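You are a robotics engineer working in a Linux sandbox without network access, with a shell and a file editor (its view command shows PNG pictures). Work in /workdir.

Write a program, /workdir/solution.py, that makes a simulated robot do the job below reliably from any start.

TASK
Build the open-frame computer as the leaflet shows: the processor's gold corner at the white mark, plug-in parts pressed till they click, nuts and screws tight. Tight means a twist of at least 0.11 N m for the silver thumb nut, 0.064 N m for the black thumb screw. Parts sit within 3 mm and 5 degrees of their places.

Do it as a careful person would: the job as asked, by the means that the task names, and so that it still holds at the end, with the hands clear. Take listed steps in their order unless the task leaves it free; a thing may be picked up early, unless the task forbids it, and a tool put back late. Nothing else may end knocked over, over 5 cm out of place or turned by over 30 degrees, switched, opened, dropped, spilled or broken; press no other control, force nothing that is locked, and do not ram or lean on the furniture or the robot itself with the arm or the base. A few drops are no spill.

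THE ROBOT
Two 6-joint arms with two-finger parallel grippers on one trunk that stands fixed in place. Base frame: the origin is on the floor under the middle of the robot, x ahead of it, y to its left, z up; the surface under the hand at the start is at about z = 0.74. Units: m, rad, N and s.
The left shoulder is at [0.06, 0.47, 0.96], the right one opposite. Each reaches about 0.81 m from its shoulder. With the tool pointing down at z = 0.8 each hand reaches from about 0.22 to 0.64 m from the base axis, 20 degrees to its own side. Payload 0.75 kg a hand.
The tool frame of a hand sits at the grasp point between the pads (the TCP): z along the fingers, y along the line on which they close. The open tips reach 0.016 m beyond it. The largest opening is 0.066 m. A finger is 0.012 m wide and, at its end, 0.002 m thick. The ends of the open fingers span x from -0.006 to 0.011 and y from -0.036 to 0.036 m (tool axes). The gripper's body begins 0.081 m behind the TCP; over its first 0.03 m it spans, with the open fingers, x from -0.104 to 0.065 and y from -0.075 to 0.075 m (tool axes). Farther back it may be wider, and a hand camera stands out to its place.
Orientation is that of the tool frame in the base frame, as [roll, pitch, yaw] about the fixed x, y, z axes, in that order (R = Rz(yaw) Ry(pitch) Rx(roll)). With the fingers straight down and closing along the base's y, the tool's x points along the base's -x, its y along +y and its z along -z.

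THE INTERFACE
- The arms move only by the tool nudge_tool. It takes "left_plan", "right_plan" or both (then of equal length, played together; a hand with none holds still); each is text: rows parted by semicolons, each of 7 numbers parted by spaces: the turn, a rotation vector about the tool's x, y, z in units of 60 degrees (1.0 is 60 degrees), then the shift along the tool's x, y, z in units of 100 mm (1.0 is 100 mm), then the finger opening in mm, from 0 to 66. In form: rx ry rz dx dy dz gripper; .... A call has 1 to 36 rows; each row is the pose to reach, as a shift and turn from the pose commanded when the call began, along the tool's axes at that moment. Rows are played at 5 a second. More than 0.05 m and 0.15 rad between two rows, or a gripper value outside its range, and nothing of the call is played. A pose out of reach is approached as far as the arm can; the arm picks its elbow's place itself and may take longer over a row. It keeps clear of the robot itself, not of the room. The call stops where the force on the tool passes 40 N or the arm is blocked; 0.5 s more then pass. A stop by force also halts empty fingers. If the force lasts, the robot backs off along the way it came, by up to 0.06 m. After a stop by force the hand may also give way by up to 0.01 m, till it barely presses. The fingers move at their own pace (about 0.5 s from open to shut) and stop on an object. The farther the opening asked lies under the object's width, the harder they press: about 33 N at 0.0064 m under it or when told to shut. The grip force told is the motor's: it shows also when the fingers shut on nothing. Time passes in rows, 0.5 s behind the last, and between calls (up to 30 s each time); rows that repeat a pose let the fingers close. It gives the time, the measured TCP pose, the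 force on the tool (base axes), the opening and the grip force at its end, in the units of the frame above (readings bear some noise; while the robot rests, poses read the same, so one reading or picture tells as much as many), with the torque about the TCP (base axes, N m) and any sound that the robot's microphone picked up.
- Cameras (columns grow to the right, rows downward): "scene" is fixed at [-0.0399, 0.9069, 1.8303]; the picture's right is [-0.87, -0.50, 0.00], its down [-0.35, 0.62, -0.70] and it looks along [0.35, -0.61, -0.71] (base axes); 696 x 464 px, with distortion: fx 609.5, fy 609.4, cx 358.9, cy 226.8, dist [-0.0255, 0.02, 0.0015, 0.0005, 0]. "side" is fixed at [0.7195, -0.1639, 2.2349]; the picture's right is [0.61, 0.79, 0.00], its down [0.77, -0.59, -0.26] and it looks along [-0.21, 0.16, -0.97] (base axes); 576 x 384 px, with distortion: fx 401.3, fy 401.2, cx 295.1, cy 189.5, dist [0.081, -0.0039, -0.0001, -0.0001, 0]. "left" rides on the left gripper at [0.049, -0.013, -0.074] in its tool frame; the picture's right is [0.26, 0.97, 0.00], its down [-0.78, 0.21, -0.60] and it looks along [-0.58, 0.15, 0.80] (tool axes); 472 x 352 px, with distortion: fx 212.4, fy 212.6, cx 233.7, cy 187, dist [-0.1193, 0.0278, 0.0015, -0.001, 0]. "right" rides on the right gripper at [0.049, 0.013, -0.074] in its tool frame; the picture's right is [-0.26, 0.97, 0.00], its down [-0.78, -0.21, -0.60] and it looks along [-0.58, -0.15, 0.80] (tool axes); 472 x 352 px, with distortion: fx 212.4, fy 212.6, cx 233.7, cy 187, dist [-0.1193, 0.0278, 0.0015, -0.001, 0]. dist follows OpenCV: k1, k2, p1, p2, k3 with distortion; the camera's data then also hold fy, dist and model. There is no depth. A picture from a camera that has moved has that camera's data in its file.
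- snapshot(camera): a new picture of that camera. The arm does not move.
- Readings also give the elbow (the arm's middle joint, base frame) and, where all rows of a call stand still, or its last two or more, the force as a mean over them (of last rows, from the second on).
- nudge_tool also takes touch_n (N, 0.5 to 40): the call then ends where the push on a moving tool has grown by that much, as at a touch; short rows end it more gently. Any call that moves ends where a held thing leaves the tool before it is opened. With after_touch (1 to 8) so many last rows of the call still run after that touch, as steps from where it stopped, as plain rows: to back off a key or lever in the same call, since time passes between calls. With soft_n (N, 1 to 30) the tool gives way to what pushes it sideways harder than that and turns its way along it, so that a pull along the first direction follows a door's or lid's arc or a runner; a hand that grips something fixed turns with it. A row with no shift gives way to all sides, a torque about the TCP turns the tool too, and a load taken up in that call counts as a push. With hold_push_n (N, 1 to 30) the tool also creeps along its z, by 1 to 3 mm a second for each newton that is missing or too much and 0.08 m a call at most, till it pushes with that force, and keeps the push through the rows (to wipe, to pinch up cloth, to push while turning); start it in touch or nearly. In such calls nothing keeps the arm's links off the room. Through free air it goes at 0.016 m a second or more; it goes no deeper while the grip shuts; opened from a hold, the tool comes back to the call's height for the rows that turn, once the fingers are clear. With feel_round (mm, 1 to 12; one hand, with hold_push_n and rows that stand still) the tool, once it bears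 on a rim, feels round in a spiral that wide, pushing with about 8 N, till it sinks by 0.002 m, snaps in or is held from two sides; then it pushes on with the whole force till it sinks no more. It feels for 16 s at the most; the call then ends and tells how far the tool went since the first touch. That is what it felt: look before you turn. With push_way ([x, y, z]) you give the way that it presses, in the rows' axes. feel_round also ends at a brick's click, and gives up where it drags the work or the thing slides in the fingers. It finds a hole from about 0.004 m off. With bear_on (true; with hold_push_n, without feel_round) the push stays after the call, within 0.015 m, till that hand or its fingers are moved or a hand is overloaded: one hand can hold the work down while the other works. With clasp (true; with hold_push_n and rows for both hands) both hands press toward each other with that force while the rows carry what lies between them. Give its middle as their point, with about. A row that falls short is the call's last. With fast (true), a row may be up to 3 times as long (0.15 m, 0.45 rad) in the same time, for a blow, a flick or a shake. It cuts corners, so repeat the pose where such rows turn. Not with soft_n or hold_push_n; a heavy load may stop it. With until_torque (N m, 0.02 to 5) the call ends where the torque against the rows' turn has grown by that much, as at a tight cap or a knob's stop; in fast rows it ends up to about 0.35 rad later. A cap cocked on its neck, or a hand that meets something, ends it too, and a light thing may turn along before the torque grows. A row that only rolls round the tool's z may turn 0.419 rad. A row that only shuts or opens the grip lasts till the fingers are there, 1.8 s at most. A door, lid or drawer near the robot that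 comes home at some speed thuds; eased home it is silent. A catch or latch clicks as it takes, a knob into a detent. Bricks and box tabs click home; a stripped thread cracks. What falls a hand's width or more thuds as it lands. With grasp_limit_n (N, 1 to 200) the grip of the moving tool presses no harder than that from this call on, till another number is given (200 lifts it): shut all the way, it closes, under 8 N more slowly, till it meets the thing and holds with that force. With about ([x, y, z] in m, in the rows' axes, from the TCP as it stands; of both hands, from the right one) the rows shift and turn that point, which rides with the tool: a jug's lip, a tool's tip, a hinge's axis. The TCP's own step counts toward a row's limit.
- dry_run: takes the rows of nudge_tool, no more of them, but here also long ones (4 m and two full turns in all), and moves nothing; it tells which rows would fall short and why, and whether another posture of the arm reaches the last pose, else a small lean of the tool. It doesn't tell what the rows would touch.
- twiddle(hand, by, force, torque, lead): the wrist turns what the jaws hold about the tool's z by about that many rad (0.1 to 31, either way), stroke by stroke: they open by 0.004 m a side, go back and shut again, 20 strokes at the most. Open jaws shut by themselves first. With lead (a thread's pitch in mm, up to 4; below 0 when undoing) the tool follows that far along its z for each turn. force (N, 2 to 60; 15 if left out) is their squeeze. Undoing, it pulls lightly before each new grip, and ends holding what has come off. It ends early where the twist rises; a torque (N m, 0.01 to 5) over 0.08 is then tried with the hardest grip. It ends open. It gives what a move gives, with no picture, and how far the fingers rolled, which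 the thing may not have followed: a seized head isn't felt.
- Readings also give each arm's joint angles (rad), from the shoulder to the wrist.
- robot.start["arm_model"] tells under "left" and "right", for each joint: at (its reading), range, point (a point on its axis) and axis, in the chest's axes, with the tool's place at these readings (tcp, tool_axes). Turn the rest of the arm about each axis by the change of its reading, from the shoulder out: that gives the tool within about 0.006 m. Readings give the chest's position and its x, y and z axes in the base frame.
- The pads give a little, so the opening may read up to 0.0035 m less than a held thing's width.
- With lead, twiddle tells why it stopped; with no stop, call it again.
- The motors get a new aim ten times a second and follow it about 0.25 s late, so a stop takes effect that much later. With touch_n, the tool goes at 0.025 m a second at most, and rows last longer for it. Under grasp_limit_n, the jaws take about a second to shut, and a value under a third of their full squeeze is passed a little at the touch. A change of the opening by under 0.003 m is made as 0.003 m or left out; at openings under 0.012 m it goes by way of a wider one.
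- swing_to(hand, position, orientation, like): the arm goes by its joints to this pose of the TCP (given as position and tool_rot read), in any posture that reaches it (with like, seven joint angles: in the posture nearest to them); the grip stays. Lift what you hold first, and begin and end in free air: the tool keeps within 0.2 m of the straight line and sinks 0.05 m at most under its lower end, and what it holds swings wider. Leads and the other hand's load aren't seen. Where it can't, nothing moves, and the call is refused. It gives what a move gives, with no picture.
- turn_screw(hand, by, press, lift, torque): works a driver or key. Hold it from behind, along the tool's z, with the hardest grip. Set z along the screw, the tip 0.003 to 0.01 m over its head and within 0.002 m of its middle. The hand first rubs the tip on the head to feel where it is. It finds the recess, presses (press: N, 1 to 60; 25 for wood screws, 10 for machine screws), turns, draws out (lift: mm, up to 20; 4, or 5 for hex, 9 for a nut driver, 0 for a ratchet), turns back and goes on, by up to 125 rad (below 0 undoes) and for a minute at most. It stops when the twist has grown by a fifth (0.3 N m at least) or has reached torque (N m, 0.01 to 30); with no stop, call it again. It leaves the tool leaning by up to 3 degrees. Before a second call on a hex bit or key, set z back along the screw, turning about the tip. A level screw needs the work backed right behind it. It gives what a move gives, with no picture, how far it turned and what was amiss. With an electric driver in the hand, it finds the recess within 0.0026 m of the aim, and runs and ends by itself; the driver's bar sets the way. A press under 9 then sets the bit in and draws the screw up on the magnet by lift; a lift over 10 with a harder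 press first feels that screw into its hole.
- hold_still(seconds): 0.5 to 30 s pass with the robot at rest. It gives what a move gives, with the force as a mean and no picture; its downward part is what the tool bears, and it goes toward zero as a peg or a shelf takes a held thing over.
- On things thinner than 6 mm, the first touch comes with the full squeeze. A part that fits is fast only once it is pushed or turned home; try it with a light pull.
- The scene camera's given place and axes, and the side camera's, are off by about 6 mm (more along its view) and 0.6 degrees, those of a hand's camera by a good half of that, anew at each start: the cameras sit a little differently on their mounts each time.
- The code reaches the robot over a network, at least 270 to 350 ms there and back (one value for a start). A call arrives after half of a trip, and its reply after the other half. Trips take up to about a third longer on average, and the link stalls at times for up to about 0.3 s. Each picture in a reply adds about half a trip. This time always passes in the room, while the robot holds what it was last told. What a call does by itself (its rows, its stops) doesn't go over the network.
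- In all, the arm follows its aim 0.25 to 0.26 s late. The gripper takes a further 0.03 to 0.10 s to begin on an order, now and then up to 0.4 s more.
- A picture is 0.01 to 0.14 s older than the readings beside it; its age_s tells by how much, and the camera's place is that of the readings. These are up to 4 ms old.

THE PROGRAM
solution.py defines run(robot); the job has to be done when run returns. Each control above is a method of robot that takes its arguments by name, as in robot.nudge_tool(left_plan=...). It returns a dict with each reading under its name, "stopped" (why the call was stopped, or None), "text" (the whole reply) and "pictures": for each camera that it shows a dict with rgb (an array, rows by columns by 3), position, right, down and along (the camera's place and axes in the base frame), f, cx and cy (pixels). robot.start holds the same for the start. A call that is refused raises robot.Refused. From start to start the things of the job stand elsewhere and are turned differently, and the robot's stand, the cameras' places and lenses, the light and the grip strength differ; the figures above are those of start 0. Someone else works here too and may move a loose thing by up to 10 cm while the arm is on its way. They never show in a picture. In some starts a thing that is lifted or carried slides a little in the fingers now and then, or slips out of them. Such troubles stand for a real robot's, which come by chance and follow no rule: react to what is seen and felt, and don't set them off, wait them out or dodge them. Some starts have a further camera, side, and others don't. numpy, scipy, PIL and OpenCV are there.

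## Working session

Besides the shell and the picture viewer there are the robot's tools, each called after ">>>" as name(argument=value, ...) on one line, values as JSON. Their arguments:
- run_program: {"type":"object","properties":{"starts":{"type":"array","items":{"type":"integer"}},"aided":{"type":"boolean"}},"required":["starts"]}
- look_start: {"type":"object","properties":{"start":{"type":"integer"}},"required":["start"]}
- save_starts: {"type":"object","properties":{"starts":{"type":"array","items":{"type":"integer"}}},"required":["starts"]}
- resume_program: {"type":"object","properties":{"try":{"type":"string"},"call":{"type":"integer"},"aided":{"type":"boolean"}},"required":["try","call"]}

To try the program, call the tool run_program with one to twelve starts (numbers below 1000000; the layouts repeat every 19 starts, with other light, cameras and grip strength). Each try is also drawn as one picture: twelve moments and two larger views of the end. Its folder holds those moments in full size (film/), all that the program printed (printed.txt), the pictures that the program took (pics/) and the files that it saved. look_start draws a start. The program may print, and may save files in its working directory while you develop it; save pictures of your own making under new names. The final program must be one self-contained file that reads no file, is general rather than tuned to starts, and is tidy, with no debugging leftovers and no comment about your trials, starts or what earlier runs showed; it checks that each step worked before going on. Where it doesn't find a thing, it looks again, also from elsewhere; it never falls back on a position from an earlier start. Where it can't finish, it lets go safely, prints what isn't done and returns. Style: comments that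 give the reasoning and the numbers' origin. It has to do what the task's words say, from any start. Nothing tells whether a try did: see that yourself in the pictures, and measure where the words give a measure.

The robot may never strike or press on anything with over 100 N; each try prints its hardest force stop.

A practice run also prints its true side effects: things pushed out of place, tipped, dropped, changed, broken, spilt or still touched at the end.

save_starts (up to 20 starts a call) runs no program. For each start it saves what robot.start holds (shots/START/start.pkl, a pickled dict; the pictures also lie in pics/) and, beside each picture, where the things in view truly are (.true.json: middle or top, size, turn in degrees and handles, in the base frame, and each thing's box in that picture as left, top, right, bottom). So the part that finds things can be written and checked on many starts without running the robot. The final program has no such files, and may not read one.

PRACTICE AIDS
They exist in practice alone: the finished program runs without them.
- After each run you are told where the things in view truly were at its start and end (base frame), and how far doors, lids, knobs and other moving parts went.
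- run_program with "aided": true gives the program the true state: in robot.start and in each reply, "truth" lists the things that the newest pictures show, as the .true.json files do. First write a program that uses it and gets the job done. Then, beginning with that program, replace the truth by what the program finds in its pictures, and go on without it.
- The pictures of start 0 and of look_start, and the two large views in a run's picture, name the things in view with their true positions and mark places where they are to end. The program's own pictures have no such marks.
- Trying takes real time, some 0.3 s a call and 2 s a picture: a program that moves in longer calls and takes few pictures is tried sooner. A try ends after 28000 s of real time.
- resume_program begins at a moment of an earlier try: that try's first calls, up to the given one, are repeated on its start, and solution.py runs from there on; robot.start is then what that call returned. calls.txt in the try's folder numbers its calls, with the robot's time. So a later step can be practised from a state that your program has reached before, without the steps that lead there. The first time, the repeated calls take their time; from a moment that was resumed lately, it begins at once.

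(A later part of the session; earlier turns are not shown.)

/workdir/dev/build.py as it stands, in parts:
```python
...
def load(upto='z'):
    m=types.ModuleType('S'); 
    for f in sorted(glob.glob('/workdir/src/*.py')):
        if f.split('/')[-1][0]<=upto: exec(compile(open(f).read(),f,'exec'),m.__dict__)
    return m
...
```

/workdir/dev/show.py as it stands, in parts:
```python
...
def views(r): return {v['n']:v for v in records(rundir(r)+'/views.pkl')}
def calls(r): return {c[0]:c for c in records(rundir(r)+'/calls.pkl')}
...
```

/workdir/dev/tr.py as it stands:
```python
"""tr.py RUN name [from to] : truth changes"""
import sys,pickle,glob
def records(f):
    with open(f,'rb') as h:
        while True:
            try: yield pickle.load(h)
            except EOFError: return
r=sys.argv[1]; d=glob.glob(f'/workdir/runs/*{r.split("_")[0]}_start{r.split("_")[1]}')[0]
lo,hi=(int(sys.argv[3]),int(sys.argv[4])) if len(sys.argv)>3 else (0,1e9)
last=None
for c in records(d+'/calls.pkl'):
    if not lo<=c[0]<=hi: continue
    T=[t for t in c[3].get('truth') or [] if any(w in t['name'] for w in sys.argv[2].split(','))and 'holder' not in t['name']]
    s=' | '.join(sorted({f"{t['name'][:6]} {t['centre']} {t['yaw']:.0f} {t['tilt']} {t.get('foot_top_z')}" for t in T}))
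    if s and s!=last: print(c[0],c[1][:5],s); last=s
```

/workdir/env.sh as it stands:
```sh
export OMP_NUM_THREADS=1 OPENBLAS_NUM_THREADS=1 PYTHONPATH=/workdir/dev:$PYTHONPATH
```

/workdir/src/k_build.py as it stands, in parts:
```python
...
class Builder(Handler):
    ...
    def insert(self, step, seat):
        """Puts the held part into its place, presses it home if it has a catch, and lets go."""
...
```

```bash
cd /workdir; for d in runs/026* runs/027*; do cut -c1-150 $d/log.txt | grep -v "0.765\]"; done
```

```text
0 193 resumed /workdir/states/117_193.4.pkl view
0 193 from view 68 68
0 193 start [-0.2 0 4.9] [-0.189 -0.075 0.1] [4.7 -5.3 -0.8] 6
1 199 rock 8 7 [-0.4 0.2 4.5] [-0.185 -0.136 -0.008] [1.7 -3.3 9.4] 6
1 199    truth memory module 199 [0.36 0.13 0.783] -90 2 [0.763 0.803]
2 202 press [-0.2 -0 4] [-0.295 -0.143 0.066] [4.3 -2.2 22.2] 6
3 207 rock 8 7 [-0.4 0.1 3.9] [-0.133 -0.019 -0.018] [1.7 -3.3 10.7] 6
3 207    truth memory module 207 [0.36 0.13 0.783] -90 2 [0.763 0.803]
4 210 press [-0.2 0 3.7] [-0.291 -0.144 0.068] [3.3 -2.7 21.2] 6
5 215 rock 10 9 [-0.2 -0.2 1.5] [-0.173 -0.085 0.003] [-1.4 -0.3 10.2] 6
5 215    truth memory module 215 [0.36 0.13 0.781] -90 2 [0.761 0.802]
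6 217   * nudge_tool None heard: snap
6 217 press [-0.1 -0.2 -1.1] [-0.168 -0.033 0.014] [4 -4.6 18.5] 6
7 220    truth memory module 220 [0.36 0.13 0.779] -90 2 [0.76 0.799]
0 286 resumed /workdir/states/119_285.5.pkl view
0 286 from view 79 79
0 286 start [0.4 -0.4 5.1] [-0.013 -0.192 -0.044] [1.3 -2.1 2.5] 6
1 291 rock 8 7 [-0.4 5.9 -3.2] [1.2 0.5 0] [0.1 -1 11] 6
1 291    truth memory module 291 [0.36 -0.013 0.777] 90 3 [0.758 0.797]
2 294 press [-0.1 5.3 -3.5] [0.941 0.237 0.049] [-10.3 16.2 28.1] 6
3 299 rock 8 7 [-0.1 5.6 -4.1] [1.1 0.1 -0.1] [-2.3 4.6 18.1] 6
3 299    truth memory module 299 [0.36 -0.013 0.777] 90 3 [0.758 0.797]
4 302 press [0.1 5.6 -4.4] [1.1 0.1 0.1] [-5.7 9.7 28] 6
5 304   * nudge_tool stopped in row 9 (left hand): the force on the tool passed its limit at 40 N (the readings are from after the stop); the commande
```

```bash
cd /workdir; . ./env.sh; grep -n -B6 "out of reach" runs/023_start122/log.txt | cut -c1-170 | head -20;  awk '/STEP nut 2/{f=1} f' runs/023_start113/log.txt | cut -c1-170 | grep -v "fits\|looked\|refit\|seek" | head -90
```

```text
91-148 323 looked [[0.5 20.9] [0.6 116.3]]
92-148 323 seen [0.411 -0.151 -0.94] [-1.4 -0 -0.3] [-4.9 11.8 2.7] 32.9
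93-149 326 slid [0.4 0 -1.1] [-0.088 0.076 0.025] [-0.3 2.4 3.6] 32.9
94-150 326 refit left tray 0.13 81.8 0.231 [-0.4 -15.9 0.1]
95-151 326 looked [[0.5 17] [0.7 118.8]]
96-151 326 home? [0.322 -0.046 -0.983] [-0.865 -0.083 0.055] [-0.3 2.4 3.6] 32.9
97:153 331 TROUBLE processor a straight move is out of reach
196 522 STEP nut 2
202 536 marks s0.62@237,-261 s0.61@237,-306 s0.50@265,-349 s0.39@313,-242 n0.24@230,-254 s0.19@248,-133 n0.17@245,-129 n0.12@233,-291 n0.08@235,-140
204 542 inspect nut 2 0.509 0.482 [232.4 -251.8 754.9] [0.456 0.572 0.682]
206 547 inspect nut 2 0.36 0.272 [233.8 -251.1 754.9] [0.699 0.216 0.682]
208 554 inspect nut 2 0.326 0.294 [236.6 -251.1 754.7] [0.195 0.195 0.961]
210 560 inspect nut 2 0.359 0.33 [232.4 -251.8 754.9] [0.456 0.572 0.682]
212 566 inspect nut 2 0.351 0.327 [231.7 -257.4 754.7] [-0.195 -0.195 0.961]
212 566 as other 0.516
214 570 inspect nut 2 0.217 0.0426 [243.2 -121.6 754.9] [0.267 0.681 0.682]
216 576 inspect nut 2 0.171 0.117 [248.1 -118.8 749.2] [0.699 0.216 0.682]
218 583 inspect nut 2 0.492 0.439 [231.1 -291.2 754.7] [-0.276 0 0.961]
220 592 inspect nut 2 0.318 0.301 [231.8 -291.9 754.7] [-0.276 0 0.961]
222 596 inspect nut 2 0.288 0.279 [236 -291.2 754.5] [0.309 -0.951 0]
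224 604 inspect nut 2 0.272 0.261 [234.6 -290.5 754.8] [-0.723 -0.109 0.682]
226 613 inspect nut 2 0.294 0.236 [236.7 -288.4 754.8] [0.699 0.216 0.682]
226 613 as other 0.415
228 618 inspect nut 2 0 0 [227.8 -146.9 748] [0 0 1]
236 635 marks s0.60@242,-249 s0.54@321,-162 s0.53@307,-219 s0.27@251,-119 s0.25@329,-24 n0.08@296,-126 n0.07@239,-113 n0.00@233,-127 n0.00@228,-65
238 642 inspect nut 2 0 0 [288.6 -133.1 753.6] [0 0 1]
240 651 inspect nut 2 0.366 0.302 [242.7 -116.3 754.7] [0.195 -0.195 0.961]
242 657 inspect nut 2 0.201 0.198 [244.8 -112.8 748.8] [-0.914 0.407 0]
262 715 marks s0.53@239,-241 s0.44@235,-287 s0.40@316,-228 s0.31@264,-329 n0.26@410,-352 n0.22@443,-137 s0.19@360,-60 n0.15@445,-329 n0.09@448,-357
265 731 inspect nut 2 0.315 0.312 [415.1 -351.6 754.4] [0.105 0.995 0]
267 735 inspect nut 2 0.284 0.277 [415.1 -348.8 754.6] [0.276 0 0.961]
269 740 inspect nut 2 0.275 0.275 [415.1 -350.9 754.4] [0.105 0.995 0]
271 744 inspect nut 2 0.271 0.258 [415.1 -348.8 754.6] [0.276 0 0.961]
273 749 inspect nut 2 0.303 0.258 [420.7 -348.1 753.5] [0 0 1]
273 749 as other 0.488
276 767 inspect nut 2 0.34 0.248 [441.2 -142.8 754.5] [-0.276 0 0.961]
279 778 inspect nut 2 0.308 0.248 [442.6 -145.6 754.5] [-0.276 0 0.961]
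281 783 inspect nut 2 0.255 0.239 [443.3 -146.3 754.5] [-0.276 0 0.961]
283 792 inspect nut 2 0.275 0.24 [443.3 -146.3 754.5] [-0.276 0 0.961]
285 797 inspect nut 2 0.283 0.236 [443.3 -146.3 754.5] [-0.276 0 0.961]
285 797 as other 0.422
288 816 inspect nut 2 0.411 0.296 [440.8 -333.3 754.5] [-0 -0.276 0.961]
290 822 inspect nut 2 0.329 0.236 [438 -336.1 754.5] [-0 -0.276 0.961]
291 832 FAILED nut 2  self.evidence([self.look(place, 0.125, (60, 45, 75) if views else (85, 75, 60), place[None], views)])
                               ~~~~~~~~~^^^^^^^^^^^^^^^^^^^^^^^^^^^^^^^^^^^^^^^^^^^^^^^^^^^^^^^^^^^^^^^^^^^^^^^^^^^
  File "solution.py", line 1592, in look
    return self.glance(arm)
           ~~~~~~~~~~~^^^^^
  File "solution.py", line 1573, in glance
    view = self.view(arm)
  File "solution.py", line 2661, in view
    picture = picture or s.link.call('snapshot', camera=arm.side)['pictures'][arm.side]
                         ~~~~~~~~~~~^^^^^^^^^^^^^^^^^^^^^^^^^^^^^
  File "solution.py", line 967, in call
    reply = getattr(self.robot, control)(**arguments)
  File "solution.py", line 2634, in call
    if s.t > getattr(s, 'cap', 1e9): s.cap = 1e9; raise TimeoutError('step cap')
                                                  ^^^^^^^^^^^^^^^^^^^^^^^^^^^^^^
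TimeoutError: step cap

295 840 MARK nut 2
295 840 TOOK nut 2 318 real 1.23e+03
295 840 END [nut 2] []
```

```bash
cd /workdir; cat src/i_small.py
```

```text
# ----------------------------------------------------------------------------------------------
# Nuts and screws are too small and too plain for a search by colour. They are spotted as marks on
# the bare table or tray, and then every way that they can lie is tried in close pictures.
# ----------------------------------------------------------------------------------------------

def blurred(image, sigma):
    return cv2.GaussianBlur(image.astype(np.float32), (0, 0), sigma)


def square(half):
    return np.stack(np.meshgrid(*[np.arange(-half, half + 1.0)] * 2), -1)


def lies(kind, step):
    """Turns of a nut or screw, about step degrees apart. A nut may also lean on an edge, or rest on its cone."""
    tilts = (0, 16, 47, 90, 180) if kind == 'nut' else (0, 90, 180)
    return np.array([rz(yaw) @ ry(tilt) for tilt in tilts
                     for yaw in np.linspace(0, 360, max(1, int(360 * np.sin(tilt * DEG) / step)), endpoint=False)])


class Match:
    """How well a nut or screw fits one picture, for each of some turns and each shift of up to 11 pixels round a place."""
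    SHIFT, HALF = 11, 28

    def __init__(self, kind, evidence, place, turns):
        view, part = evidence.view, PARTS[kind]
        pixel, depth = view.project(place)
        self.view, self.pixel, self.scale = view, pixel, view.f / depth * MM
        shiny, dark = self.signs(kind, evidence, square(self.HALF + self.SHIFT) + pixel.round())
        shifts = square(self.SHIFT).reshape(-1, 2) / self.scale * MM @ view.T[:3, :2].T
        patch = square(self.HALF) + pixel.round()
        rays = view.rays(patch)
        # The camera's own place is only good to about 1.5 mm.
        slack = -0.03 * ((square(4) / self.scale / 1.5) ** 2).sum(-1)
        self.scores = []
        for R in turns:
            view.scene[kind] = part.shape, pose(R, place - R @ part.centre)
            far, _, material, normal = view.cast(patch, {kind: view.scene[kind]})
            area = (far < view.lookup(evidence.depth, patch) + 12 * MM) / self.scale ** 2
            # Metal only stands out where it mirrors what is overhead, not where it mirrors the ground.
            sky = 0.5 + 0.5 * (rays - 2 * (rays * normal).sum(-1, keepdims=True) * normal)[..., 2] / np.linalg.norm(rays, axis=-1)
            score = sum(cv2.matchTemplate(np.float32(sign), np.float32(weight * (material == MATERIAL[name])), cv2.TM_CCORR)
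                        for sign, weight, name in ((shiny, area * sky, 'metal'), (dark, area, 'black')))
            edges = Edges(view, kind, view.scene[kind][1], 0.7)
            if edges.count >= 8:
                edges.weight = np.maximum(edges.weight, 0.7)
                score += edges.score(np.c_[shifts, 0 * shifts]).reshape(score.shape) / (edges.weight.sum() + 5)
            # As a nut, anything scores some 0.25 more. With that taken off, the two kinds can be compared.
            self.scores.append(grey_dilation(score - 0.25 * (kind == 'nut'), structure=slack, mode='nearest'))
        del view.scene[kind]

    def signs(self, kind, evidence, pixels):
        """What a square mm of metal, and one of black, adds to the score at these pixels (weights set on close pictures).

        The ends of a nut are told by the dark spot of its hole, those of a screw by the bright streak of its stem.
        """
        light, metal, black = (self.view.lookup(plane, pixels) for plane in (
            self.view.image[..., 0], evidence.gain(MATERIAL['metal']), evidence.gain(MATERIAL['black'])))
        disc = cv2.getStructuringElement(cv2.MORPH_ELLIPSE, (int(6.5 * self.scale) | 1,) * 2)
        if kind == 'nut':
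            return 1e-3 * metal, 0.07 * (np.minimum(cv2.morphologyEx(light, cv2.MORPH_BLACKHAT, disc), 0.7) - 0.2)
        return 2e-3 * metal + 0.017 * np.minimum(cv2.morphologyEx(light, cv2.MORPH_TOPHAT, disc), 0.8), 4e-4 * black

    def at(self, turn_index, places):
        cells = np.float32(self.view.project(places)[0] - self.pixel + self.SHIFT)
        return cv2.remap(self.scores[turn_index], cells[None], None, cv2.INTER_LINEAR)[0]


Spot = collections.namedtuple('Spot', 'score kind T place')


class Surveyor(Finder):
    SMALL_GOOD = 0.21  # in close pictures a nut or screw scores 0.25 or more, a bare place 0.16 at most

    def ground(self):
        """The map of heights, without pins and the like."""
        return cv2.medianBlur(self.heights(), 5)

    def marks(self, kind, evidence, region, count):
        """Places where the ground differs from the ground round it: darker for a screw, brighter or in hue for a nut."""
        step = 1.5 * MM
        xy = np.stack(np.meshgrid(*(np.arange(a, b, step) for a, b in zip(*region))), -1)
        height, heat, sights = self.ground()[MAP.cells(xy)], 0, 0.5
        for e in evidence:
            pixels, depth = e.view.project(np.dstack([xy, TABLE + height]))
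            image = cv2.remap(e.image, np.float32(pixels), None, cv2.INTER_LINEAR)
            sight = e.view.inside(pixels) & (depth > 0.04) & (depth < e.view.lookup(e.depth, pixels) + 5 * MM)
            odd, plain = np.zeros(height.shape), np.zeros(height.shape)
            for level in (0, 6, 17.5):  # the table, a tray, and the screws' block or the board
                flat = weight = cv2.erode(np.uint8(sight & (np.abs(height / MM - level) < 2)), np.ones((3, 3)))
                for _ in range(2):
                    off = image - blurred(image * weight[..., None], 10) / (blurred(weight, 10)[..., None] + 1e-6)
                    weight = flat * np.exp(-(off ** 2).sum(-1) / 0.1)
                sign = (np.maximum(off[..., 0], 0) + 1.5 * np.linalg.norm(off[..., 1:], axis=-1) - 0.08 if kind == 'nut'
                        else -off[..., 0] - 0.15)
                odd, plain = odd + flat * np.clip(sign, 0, 0.45), plain + flat
            spot = blurred(odd, 3.3) / np.maximum(blurred(plain, 3.3), 0.5) - 0.8 * blurred(odd, 10) / np.maximum(blurred(plain, 10), 0.3)
            # The part's middle is some 7 mm up, so it shows against the ground behind it.
            behind = np.float32((xy + (xy - e.T[:2, 3]) * 7 * MM / (e.T[2, 3] - TABLE) - xy[0, 0]) / step)
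            seen = cv2.remap(np.minimum(2 * blurred(plain, 3.3), 1), behind, None, cv2.INTER_LINEAR)
            heat, sights = heat + cv2.remap(spot, behind, None, cv2.INTER_LINEAR) * seen, sights + seen
        heat = np.float32(heat / sights)
        peaks = (heat >= cv2.dilate(heat, np.ones((11, 11)))) & (heat > 0.01)
        return np.dstack([xy, TABLE + height + 7 * MM])[peaks][np.argsort(-heat[peaks])[:count]]

    def ranking(self, kind, matches, place, turns):
        """For each turn the best score and pose within 7 mm of a place, resting on the ground; the best first."""
        part, xy, ground = PARTS[kind], square(10).reshape(-1, 2) * 0.7 * MM + place[:2], self.ground()
        levels = np.concatenate([spread_by(ground, np.ones((3, 3)))[MAP.cells(xy)] for spread_by in (cv2.erode, cv2.dilate)])
        points = part.shape.points - part.centre
        thick, ranked = np.linalg.norm(points[:, :2], axis=1) > 3 * MM, []
        for k, R in enumerate(turns):
            # A screw's stem may reach down into a hole.
            places = np.c_[np.r_[xy, xy], TABLE + np.maximum(levels - (points[thick] @ R[2]).min(), -(points @ R[2]).min())]
            scores = np.mean([match.at(k, places) for match in matches], 0) - 0.04 * (R[2, 2] < -0.9)
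            ranked.append(Spot(scores.max(), kind, pose(R, places[scores.argmax()] - R @ part.centre), places[scores.argmax()]))
        return sorted(ranked, key=lambda spot: -spot.score)

    def best_lie(self, kind, evidence, place, step):
        turns = lies(kind, step)
        return self.ranking(kind, [Match(kind, e, place, turns) for e in evidence], place, turns)[0]

    def loose_small(self):
        return [thing for thing in self.things.values() if thing.kind in ('nut', 'screw') and not (thing.base or thing.arm)]

    def inspect(self, thing, place):
        """Looks closely at a place, from above and then from the sides, until one way of lying clearly wins."""
        for each in self.loose_small():
            each.found &= each is not thing and norm(each.centre - place) > 14 * MM
        turns, evidence, matches = lies(thing.kind, 12), [], []
        for margin in (np.inf, 0.2, 0.12, 0.06, 0):
            views = [e.view for e in evidence]
            evidence += self.evidence([self.look(place, 0.125, (60, 45, 75) if views else (85, 75, 60), place[None], views)])
            matches.append(Match(thing.kind, evidence[-1], place, turns))
            best, *others = self.ranking(thing.kind, matches, place, turns)
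            place, rival = best.place, next(spot for spot in others if spot.T[:3, 2] @ best.T[:3, 2] < 0.8)
            self.note('inspect', thing.name, best.score, rival.score, place * 1e3, best.T[:3, 2])
            if best.score < self.SMALL_GOOD - 0.1 * (not views):
                return False
            if best.score - rival.score >= margin:
                break
        other = self.best_lie('screw' if thing.kind == 'nut' else 'nut', evidence[:3], place, 20)
        self.note('as other', other.score)
        if other.score > best.score:
            return False
        about = lever(best.T[:3, 3] - place)
        doubt = about @ spread(np.array([2, 2, 1]), np.array([3, 3, 6])) @ about.T
        return self.adopt(thing, self.weigh(thing, evidence, best.T, doubt, lying=False), -np.inf)

    def sweep(self, region):
        """Views from 0.19 m that cover a region between them."""
        counts = np.ceil((region[1] - region[0]) / (0.18, 0.13)).astype(int)
        views = []
        for cell in np.ndindex(*counts):
            with contextlib.suppress(Trouble):
                place = np.r_[region[0] + (region[1] - region[0]) * (cell + np.array(0.5)) / counts, TABLE + 6 * MM]
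                views.append(self.look(place, 0.19, (80, 65), earlier=views[-1:]))
        return views

    def spot_small(self, region):
        """The likely places of the loose nuts and screws in a region. They are put there roughly, to keep the fingers off them."""
        views, loose, spots = self.sweep(region), self.loose_small(), []
        for thing in loose:
            thing.found &= not within(region, thing.centre)
        evidence = self.evidence(views)
        for kind in sorted({thing.kind for thing in loose}):
            for place in self.marks(kind, evidence, region, 8 if kind == 'nut' else 5):
                sights = [e for e in evidence if e.at(place[None], np.zeros(1, int))[2][0]]
                if sights:
                    spots.append(self.best_lie(kind, sorted(sights, key=lambda e: norm(e.T[:3, 3] - place))[:2], place, 45))
        spots.sort(key=lambda spot: -spot.score)
        self.note('marks', *[f'{spot.kind[0]}{spot.score:.2f}@{spot.place[0]*1e3:.0f},{spot.place[1]*1e3:.0f}' for spot in spots[:9]])
        for spot, thing in itertools.product(spots, loose):
            vacant = all(norm(each.centre - spot.place) > 14 * MM for each in loose if each.found)
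            if thing.kind == spot.kind and spot.score > self.SMALL_GOOD and vacant and not thing.found:
                self.put(thing, spot.T, spread(3, 10))
        return spots

    def seek_small(self, thing, region, rejected):
        spots = [spot for spot in self.spot_small(region) if spot.kind == thing.kind and spot.score > 0.02
                 and all(norm(spot.place - place) > 10 * MM for place in rejected)]
        for spot in spots[:4]:
            if self.inspect(thing, spot.place):
                return
            rejected.append(spot.place)
        thing.found = False
        raise Trouble(f'the {thing.kind} was not found')

    def home_region(self, thing):
        """Round the holder that a part belongs to, as far as it may have tumbled."""
        holder, local = HOLDERS.get(thing.name, ('right tray', at(-135, 0, 0)))
        return region_round((self.things[holder].T @ local)[:3, 3], (0.2, 0.2) if thing.name in HOLDERS else (0.085, 0.19))

    def find(self, thing):
        """Seeks a thing round where it last was, then where it belongs, then farther and farther afield."""
        last, home, rejected = thing.centre, self.home_region(thing), []
        regions = [home, region_round(np.mean(home, 0), (0.22, 0.3))]
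        if last[2] > TABLE:
            regions.insert(int(thing.part.round and within(home, last)), region_round(last, (0.13, 0.13)))
            regions.append(region_round(last, (0.25, 0.3)))
        for region in regions:
            with contextlib.suppress(Trouble):
                return self.seek_small(thing, region, rejected) if thing.part.round else self.seek(thing, region)
        raise Trouble(f'the {thing.kind} was not found')

    def find_gold(self, thing):
        """The processor's outline is the same after a quarter turn. Only the yellow of one corner tells how it lies."""
        turns, corner = pose(rz(np.arange(4) * 90)), np.array([(-18, 18, 2), (-18, 15, 2), (-15, 18, 2), (-16, 16, 2)]) * MM
        views, yellow = [], 0
        for _ in range(3):
            views.append(self.look(thing.centre, 0.125, (85, 75, 60), apply(thing.T @ turns, corner[0] + Z * 4 * MM), views, skip=thing))
            self.track(thing, views[-1])
            yellow += views[-1].lookup(views[-1].image[..., 2], views[-1].project(apply(thing.T @ turns, corner))[0]).mean(1)
            self.note('gold', yellow)
            if np.diff(np.sort(yellow))[-1] > 0.5:  # Gold reads 1.3 or more, the board 0.5 at most.
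                break
        thing.estimate.value = thing.estimate.value @ turns[np.argmax(yellow)]

    def confirm(self, thing, view):
        """Makes sure that a view shows a thing where it is believed to be."""
        if thing.part.round:
            thing.found = False
            match = Match(thing.kind, self.evidence([view])[0], thing.centre, [thing.T[:3, :3]])
            quality = match.at(0, thing.centre + np.insert(square(3).reshape(-1, 2), 2, 0, axis=1) * MM).max()
            thing.found = quality > 0.12
            if thing.found:
                self.track(thing, view)
        else:
            quality = self.track(thing, view, 0.25).quality
            thing.found = quality > 0.25
        self.note('confirm', thing.name, quality)
        if not thing.found:
            raise Trouble(f'the {thing.kind} is not where it was')

    def survey(self):
        """Looks over the bench from above the tallest thing, and finds everything on it."""
        views = {arm: [self.view(arm, self.link.start['pictures'][arm.side])] for arm in self.arms}
        for arm in self.arms:
            self.track_fingers(views[arm][0])
            views[arm].append(self.look(np.array([0.41, 0.06 * arm.sign, TABLE]), 0.36, (70, 60), arms=[arm]))
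            self.track_fingers(views[arm][1])
            if arm.side == 'left':
                self.find_fixed('frame', ((0.25, -0.25), (0.6, 0.25)), views[arm], 0.5)
            middle = self.things['frame'].centre[:2]
            for shift, distance, elevations in (((0, 0.31), 0.36, (80, 70)), ((0.17, 0.33), 0.34, (65, 55))):
                views[arm].append(self.look(np.r_[middle + shift * np.array([1, arm.sign]), TABLE], distance, elevations, arms=[arm]))
            beside = middle + [0, 0.31 * arm.sign]
            self.find_fixed(arm.side + ' tray', (beside - 0.15, beside + 0.15), views[arm], 0.42)
            evidence = self.evidence(views[arm][1:])
            for name, (holder, _) in HOLDERS.items():
                if holder == arm.side + ' tray':
                    self.adopt(self.things[name], self.weigh(self.things[name], evidence, *self.in_holder(self.things[name])), 0.22)
        left, right = self.arms
        for name, region, arm, least in (('leaflet', ((0.6, -0.5), (0.9, 0.1)), right, 0.8), ('cloth', ((0.6, -0.1), (0.95, 0.5)), left, 0.2)):
            with contextlib.suppress(Trouble):
                self.find_fixed(name, region, views[arm][:], least)
        for thing in sorted(self.things.values(), key=lambda thing: -thing.part.shape.radius):
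            if thing.name in HOLDERS and not thing.found:
                with contextlib.suppress(Trouble):
                    self.seek(thing, self.home_region(thing), views[self.arms[HOLDERS[thing.name][0] == 'right tray']])
        self.map_clutter(views[left][1:] + views[right][1:])
        self.floor = TABLE
        self.spot_small(self.home_region(self.things['nut 1']))
```

```bash
cd /workdir; . ./env.sh; timeout 100 python3 dev/tr.py 23_113 "nut" | cut -c1-200 | head -30; python3 - <<'E'
import pickle
def records(f):
    with open(f,'rb') as h:
        while True:
            try: yield pickle.load(h)
            except EOFError: return
last=None
for c in records('runs/023_start113/calls.pkl'):
    T=[(t['name'],t['centre'],t['yaw']) for t in c[3].get('truth') or [] if 'card holder' in t['name']]
    if T and T[0]!=last: print(c[0],T[0]); last=T[0]
E
awk '/STEP socket/{f=1} /STEP nut 2/{f=0} f' runs/023_start113/log.txt | cut -c1-170 | grep -v "fits\|looked\|refit\|seek\|rolled\|off\|settle" | head -50; sed -n 1,30p dev/show.py
```

```text
1 nudge silver [0.236, -0.12, 0.749] 3 90 [0.736, 0.761] | silver [0.239, -0.177, 0.753] 43 0 [0.746, 0.76]
124 nudge silver [0.236, -0.12, 0.749] 3 90 [0.736, 0.761] | silver [0.239, -0.176, 0.753] 43 2 [0.746, 0.761]
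125 nudge silver [0.236, -0.12, 0.749] 3 90 [0.736, 0.761] | silver [0.241, -0.173, 0.775] 43 2 [0.767, 0.782]
126 snaps silver [0.236, -0.12, 0.749] 3 90 [0.736, 0.761] | silver [0.241, -0.173, 0.774] 43 2 [0.767, 0.782]
127 nudge silver [0.236, -0.12, 0.749] 3 90 [0.736, 0.761] | silver [0.309, -0.006, 0.814] -64 1 [0.807, 0.821]
128 nudge silver [0.236, -0.12, 0.749] 3 90 [0.736, 0.761] | silver [0.309, -0.007, 0.814] -64 1 [0.807, 0.821]
131 nudge silver [0.236, -0.12, 0.749] 3 90 [0.736, 0.761] | silver [0.306, -0.006, 0.795] -64 1 [0.788, 0.802]
133 nudge silver [0.236, -0.12, 0.749] 3 90 [0.736, 0.761] | silver [0.305, -0.006, 0.788] -64 1 [0.78, 0.795]
134 snaps silver [0.236, -0.12, 0.749] 3 90 [0.736, 0.761] | silver [0.305, -0.006, 0.788] -63 1 [0.78, 0.795]
136 nudge silver [0.236, -0.12, 0.749] 3 90 [0.736, 0.761] | silver [0.305, -0.006, 0.781] -63 0 [0.774, 0.788]
137 nudge silver [0.236, -0.12, 0.749] 3 90 [0.736, 0.761] | silver [0.305, -0.006, 0.781] -62 0 [0.774, 0.788]
157 nudge silver [0.236, -0.12, 0.749] 3 90 [0.736, 0.761] | silver [0.305, -0.006, 0.781] -61 0 [0.774, 0.788]
159 nudge silver [0.236, -0.12, 0.749] 3 90 [0.736, 0.761] | silver [0.305, -0.006, 0.78] -33 0 [0.773, 0.788]
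160 nudge silver [0.236, -0.12, 0.749] 3 90 [0.736, 0.761] | silver [0.305, -0.006, 0.781] -33 0 [0.773, 0.788]
161 nudge silver [0.236, -0.12, 0.749] 3 90 [0.736, 0.761] | silver [0.305, -0.006, 0.781] -33 0 [0.774, 0.788]
162 nudge silver [0.236, -0.12, 0.749] 3 90 [0.736, 0.761] | silver [0.305, -0.006, 0.781] -31 0 [0.773, 0.788]
163 nudge silver [0.236, -0.12, 0.749] 3 90 [0.736, 0.761] | silver [0.305, -0.006, 0.78] -31 0 [0.773, 0.788]
164 nudge silver [0.236, -0.12, 0.749] 3 90 [0.736, 0.761] | silver [0.305, -0.006, 0.78] 1 0 [0.773, 0.787]
167 nudge silver [0.236, -0.12, 0.749] 3 90 [0.736, 0.761] | silver [0.305, -0.006, 0.78] 2 0 [0.773, 0.787]
168 nudge silver [0.236, -0.12, 0.749] 3 90 [0.736, 0.761] | silver [0.305, -0.006, 0.779] 32 0 [0.772, 0.786]
171 nudge silver [0.236, -0.12, 0.749] 3 90 [0.736, 0.761] | silver [0.305, -0.006, 0.779] 33 0 [0.772, 0.786]
172 nudge silver [0.236, -0.12, 0.749] 3 90 [0.736, 0.761] | silver [0.305, -0.006, 0.779] 61 0 [0.772, 0.786]
176 nudge silver [0.236, -0.12, 0.749] 3 90 [0.736, 0.761] | silver [0.305, -0.006, 0.778] 87 0 [0.771, 0.785]
183 nudge silver [0.236, -0.12, 0.749] 3 90 [0.736, 0.761] | silver [0.305, -0.006, 0.777] 113 0 [0.77, 0.784]
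186 nudge silver [0.236, -0.12, 0.749] 3 90 [0.736, 0.761] | silver [0.305, -0.006, 0.777] 115 0 [0.77, 0.784]
187 nudge silver [0.236, -0.12, 0.749] 3 90 [0.736, 0.761] | silver [0.305, -0.006, 0.777] -83 0 [0.77, 0.784]
191 nudge silver [0.236, -0.12, 0.749] 3 90 [0.736, 0.761] | silver [0.305, -0.006, 0.777] -85 0 [0.77, 0.784]
192 nudge silver [0.236, -0.12, 0.749] 3 90 [0.736, 0.761] | silver [0.305, -0.006, 0.777] -91 0 [0.77, 0.784]
213 nudge silver [0.241, -0.109, 0.749] -2 90 [0.736, 0.761] | silver [0.305, -0.006, 0.777] -91 0 [0.77, 0.784]
8 ('card holder', [0.366, -0.25, 0.761], -91.0)
213 ('card holder', [0.368, -0.24, 0.761], -94.0)
66 168 STEP socket frame
66 168 LEG socket frame right 1.98 True [0.004 -0.126 -0.992] [-0.002 0.13 -0.991] [0.309 0.038 0.764] [0.001 0 1] True
69 179 confirm socket frame 0.442
74 189 shut 53.1 54
76 190 lifted 53.1 [-0.6 -0.4 1.4 0.3 -0.2 0.3]
80 204 over [1 -1.2 39.3] [-0.021 0.565 0.183] [0.7 1.2 -0.9] 53.1
85 212 hover [-0 -2 16.6] [-0.725 -0.001 -0.006] [1 3.3 -1.4] 53.1
90 224 down [-0.7 -1.6 12.1] [-0.099 -0.056 -0.068] [-4.9 -8.8 2] 53.1
91 229 ring [-0.5 -1.8 7.2] [-0.511 0.277 0.084] [-1.1 -0.4 -0.1] 53.1
92 234 ring [-0.8 -1.7 2.6] [-0.621 0.165 0.082] [0.7 2.4 0] 53.1
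93 238 ring [0.517 -0.672 0.15] [-0.51 0.276 -0.015] [-1.6 -2.8 0.2] 53.1
95 238 seen [0.543 0.098 -0.523] [-0.67 0.451 0.092] [-1.6 -2.8 0.2] 53.1
96 242 slid [0.225 -0.183 -0.908] [-0.145 -0.052 0.061] [3.2 6.7 0.9] 53.1
98 242 home? [0.179 -0.168 -0.762] [-0.491 0.052 0.188] [3.2 6.7 0.9] 53.1
103 250 let go [0.656 -0.14 -0.687] [-0.5 1.2 0.3]
103 250    truth red socket frame 250 [0.305 0.038 0.767] 90 0 [0.764 0.77]
103 250    truth red socket frame 250 [0.305 0.038 0.767] 90 0 [0.764 0.77]
104 253 MARK socket frame
104 253 TOOK socket frame 84.9 real 468
104 253 STEP nut 1
111 272 marks n1.19@243,-176 s0.61@237,-303 s0.54@239,-261 s0.45@250,-186 n0.37@230,-257 s0.32@322,-238 n0.29@242,-119 s0.21@245,-128 n0.00@235,-57
113 280 inspect nut 1 1.44 1 [243.3 -178.8 754.9] [0.195 0.195 0.961]
115 286 inspect nut 1 1.35 0.937 [244.7 -177.4 753.8] [0 0 1]
115 286 as other 0.41
115 286 LEG nut 1 right 0.903 True [-0.095 -0.126 -0.987] [-0.068 0.114 -0.991] [0.31 -0.006 0.776] [-0.002 -0.001 1] True
117 292 confirm nut 1 1.25
124 307 shut 16.6 17.4
126 309 lifted 16.6 [-0.5 -0 -0.1 0 -1 0]
130 322 over [3.7 -0.5 37] [0.018 -0.358 0.038] [3.5 5.2 0.2] 16.3
135 330 hover [0.1 0.9 10.8] [1.2 0.4 0.1] [1 3.1 -1.7] 16.3
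136 334 down [-0.2 0.6 4.8] [-0.002 -0.208 0.208] [-4.2 -4.7 0.5] 16.3
137 339 ring [-0.2 0.7 4.6] [0.22 -0.344 0.018] [-3.7 -5.6 2.1] 16
139 339 seen [-0.3 0.9 4.7] [1.7 0.3 0.1] [-3.7 -5.6 2.1] 16
140 342 slid [-0.2 0.6 4.8] [0.109 -0.164 -0.003] [-4.1 -6.4 2.2] 16
142 342 home? [-0.3 1 4.9] [1.6 0.5 -0] [-4.1 -6.4 2.2] 16
147 350 let go [-0.1 0.9 4.6] [1.7 1.1 -0]
147 350    truth silver thumb nut 350 [0.236 -0.12 0.749] 3 90 [0.736 0.761]
147 350    truth silver thumb nut 350 [0.305 -0.006 0.781] -62 0 [0.774 0.788]
154 367 twist right [-0.001 -0.001 -1] [-0.6 -0.3 -1] [1.1 0.8 1.2 0 1.1 1.9]
187 509   * nudge_tool stopped in row 20 (right hand): the torque grew by the amount asked; the commanded pose is now the measured one stopped in row 20 (right hand): the
191 514   * nudge_tool stopped in row 5 (right hand): the torque grew by the amount asked; the commanded pose is now the measured one stopped in row 5 (right hand): the t
192 517 tight 16 [0 -0.15 0.3]
196 522 MARK nut 1
196 522 TOOK nut 1 269 real 891
"""show.py RUN n,n,n [names] [half] : pictures of a run with the fitted models"""
from replay import *
from mock import Mock
import os
S=build.load('z'); _c=os.getcwd(); os.chdir('/tmp'); exec(open('/workdir/dev/wrap.py').read(),S.__dict__); os.chdir(_c)
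import replay; replay.S=S
def records(f):
    with open(f,'rb') as h:
        while True:
            try: yield pickle.load(h)
            except EOFError: return
def rundir(r): return r if os.path.isdir(r) else glob.glob(f'/workdir/runs/*{r.split("_")[0]}_start{r.split("_")[1]}')[0]
def views(r): return {v['n']:v for v in records(rundir(r)+'/views.pkl')}
def calls(r): return {c[0]:c for c in records(rundir(r)+'/calls.pkl')}
def bench(r,rec,cls=None):
    B=(cls or getattr(S,'Builder',S.Handler))(Mock(int(rundir(r).split('start')[-1].split('_')[0])%19)); S.restore_state(B,rec['state']); return B,B.arms[rec['side']=='right']
def zoomed(v,p,names,half=.05,size=380):
    px,d=v.project(np.array(p)); r=half*v.f/d; sc=size/2/r; k=4 if sc>3 else 2
    im=overlay(v,names,k) if names else cv2.resize((255*(v.rgb/255.)**(1/1.4)).astype(np.uint8),None,fx=k,fy=k,interpolation=cv2.INTER_CUBIC); c=(px+.5)*k
    return np.ascontiguousarray(cv2.warpAffine(im,np.array([[sc/k,0,size/2-c[0]*sc/k],[0,sc/k,size/2-c[1]*sc/k]]),(size,size))[::-1,::-1])
def grid(ims,cols=4):
    ims=list(ims)
    while len(ims)%cols and len(ims)>cols: ims.append(ims[0]*0)
    save(np.vstack([np.hstack(ims[i:i+cols]) for i in range(0,len(ims),cols)]))
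def label(im,t): cv2.putText(im,str(t),(4,16),0,.55,(255,255,0),1); return im
def truths(r,name):
    for n,c in calls(r).items():
        for t in c[3].get('truth') or []:
            if name in t['name']: yield n,t['centre'],t['yaw'],t['tilt']
if __name__=='__main__':
```

```bash
cd /workdir; . ./env.sh; cat > /tmp/q.py <<'E'
import sys; sys.path.insert(0,'/workdir/dev')
from show import *
C=calls('23_113'); V=views('23_113')
for n in range(210,217):
    c=C[n]; r=c[3]
    print(n,c[1],list(c[2])[:2],r.get('t'),r.get('left_position'),r.get('right_position'),r.get('right_tool_rot'),r.get('right_contact_force'),r.get('left_contact_force'), len(str(list(c[2].values())[0]).split(';')))
E
timeout 100 python3 /tmp/q.py; timeout 100 python3 dev/show.py 23_113:202,212,214,216,240,242 "right tray" 160
```

```text
210 snapshot ['camera'] None None None None None None 1
211 nudge_tool ['right_plan'] 565.6 [0.3032, 0.4692, 1.1205] [0.2374, -0.2609, 0.781] [3.065, -0.161, -3.059] [-1.2, -0.5, -3.8] [-0.3, -0.5, 0.2] 15
212 snapshot ['camera'] None None None None None None 1
213 nudge_tool ['right_plan'] 570.0 [0.3032, 0.4692, 1.1205] [0.253, -0.1319, 0.7869] [-3.044, -0.228, 2.836] [0.4, 2.1, 0.1] [0.0, -0.3, -0.7] 8
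214 snapshot ['camera'] None None None None None None 1
215 nudge_tool ['right_plan'] 576.4 [0.3032, 0.4692, 1.1205] [0.2534, -0.1369, 0.7842] [-2.741, -0.124, 1.367] [1.8, 0.5, -2.9] [0.6, -0.5, 0.5] 19
216 snapshot ['camera'] None None None None None None 1
```

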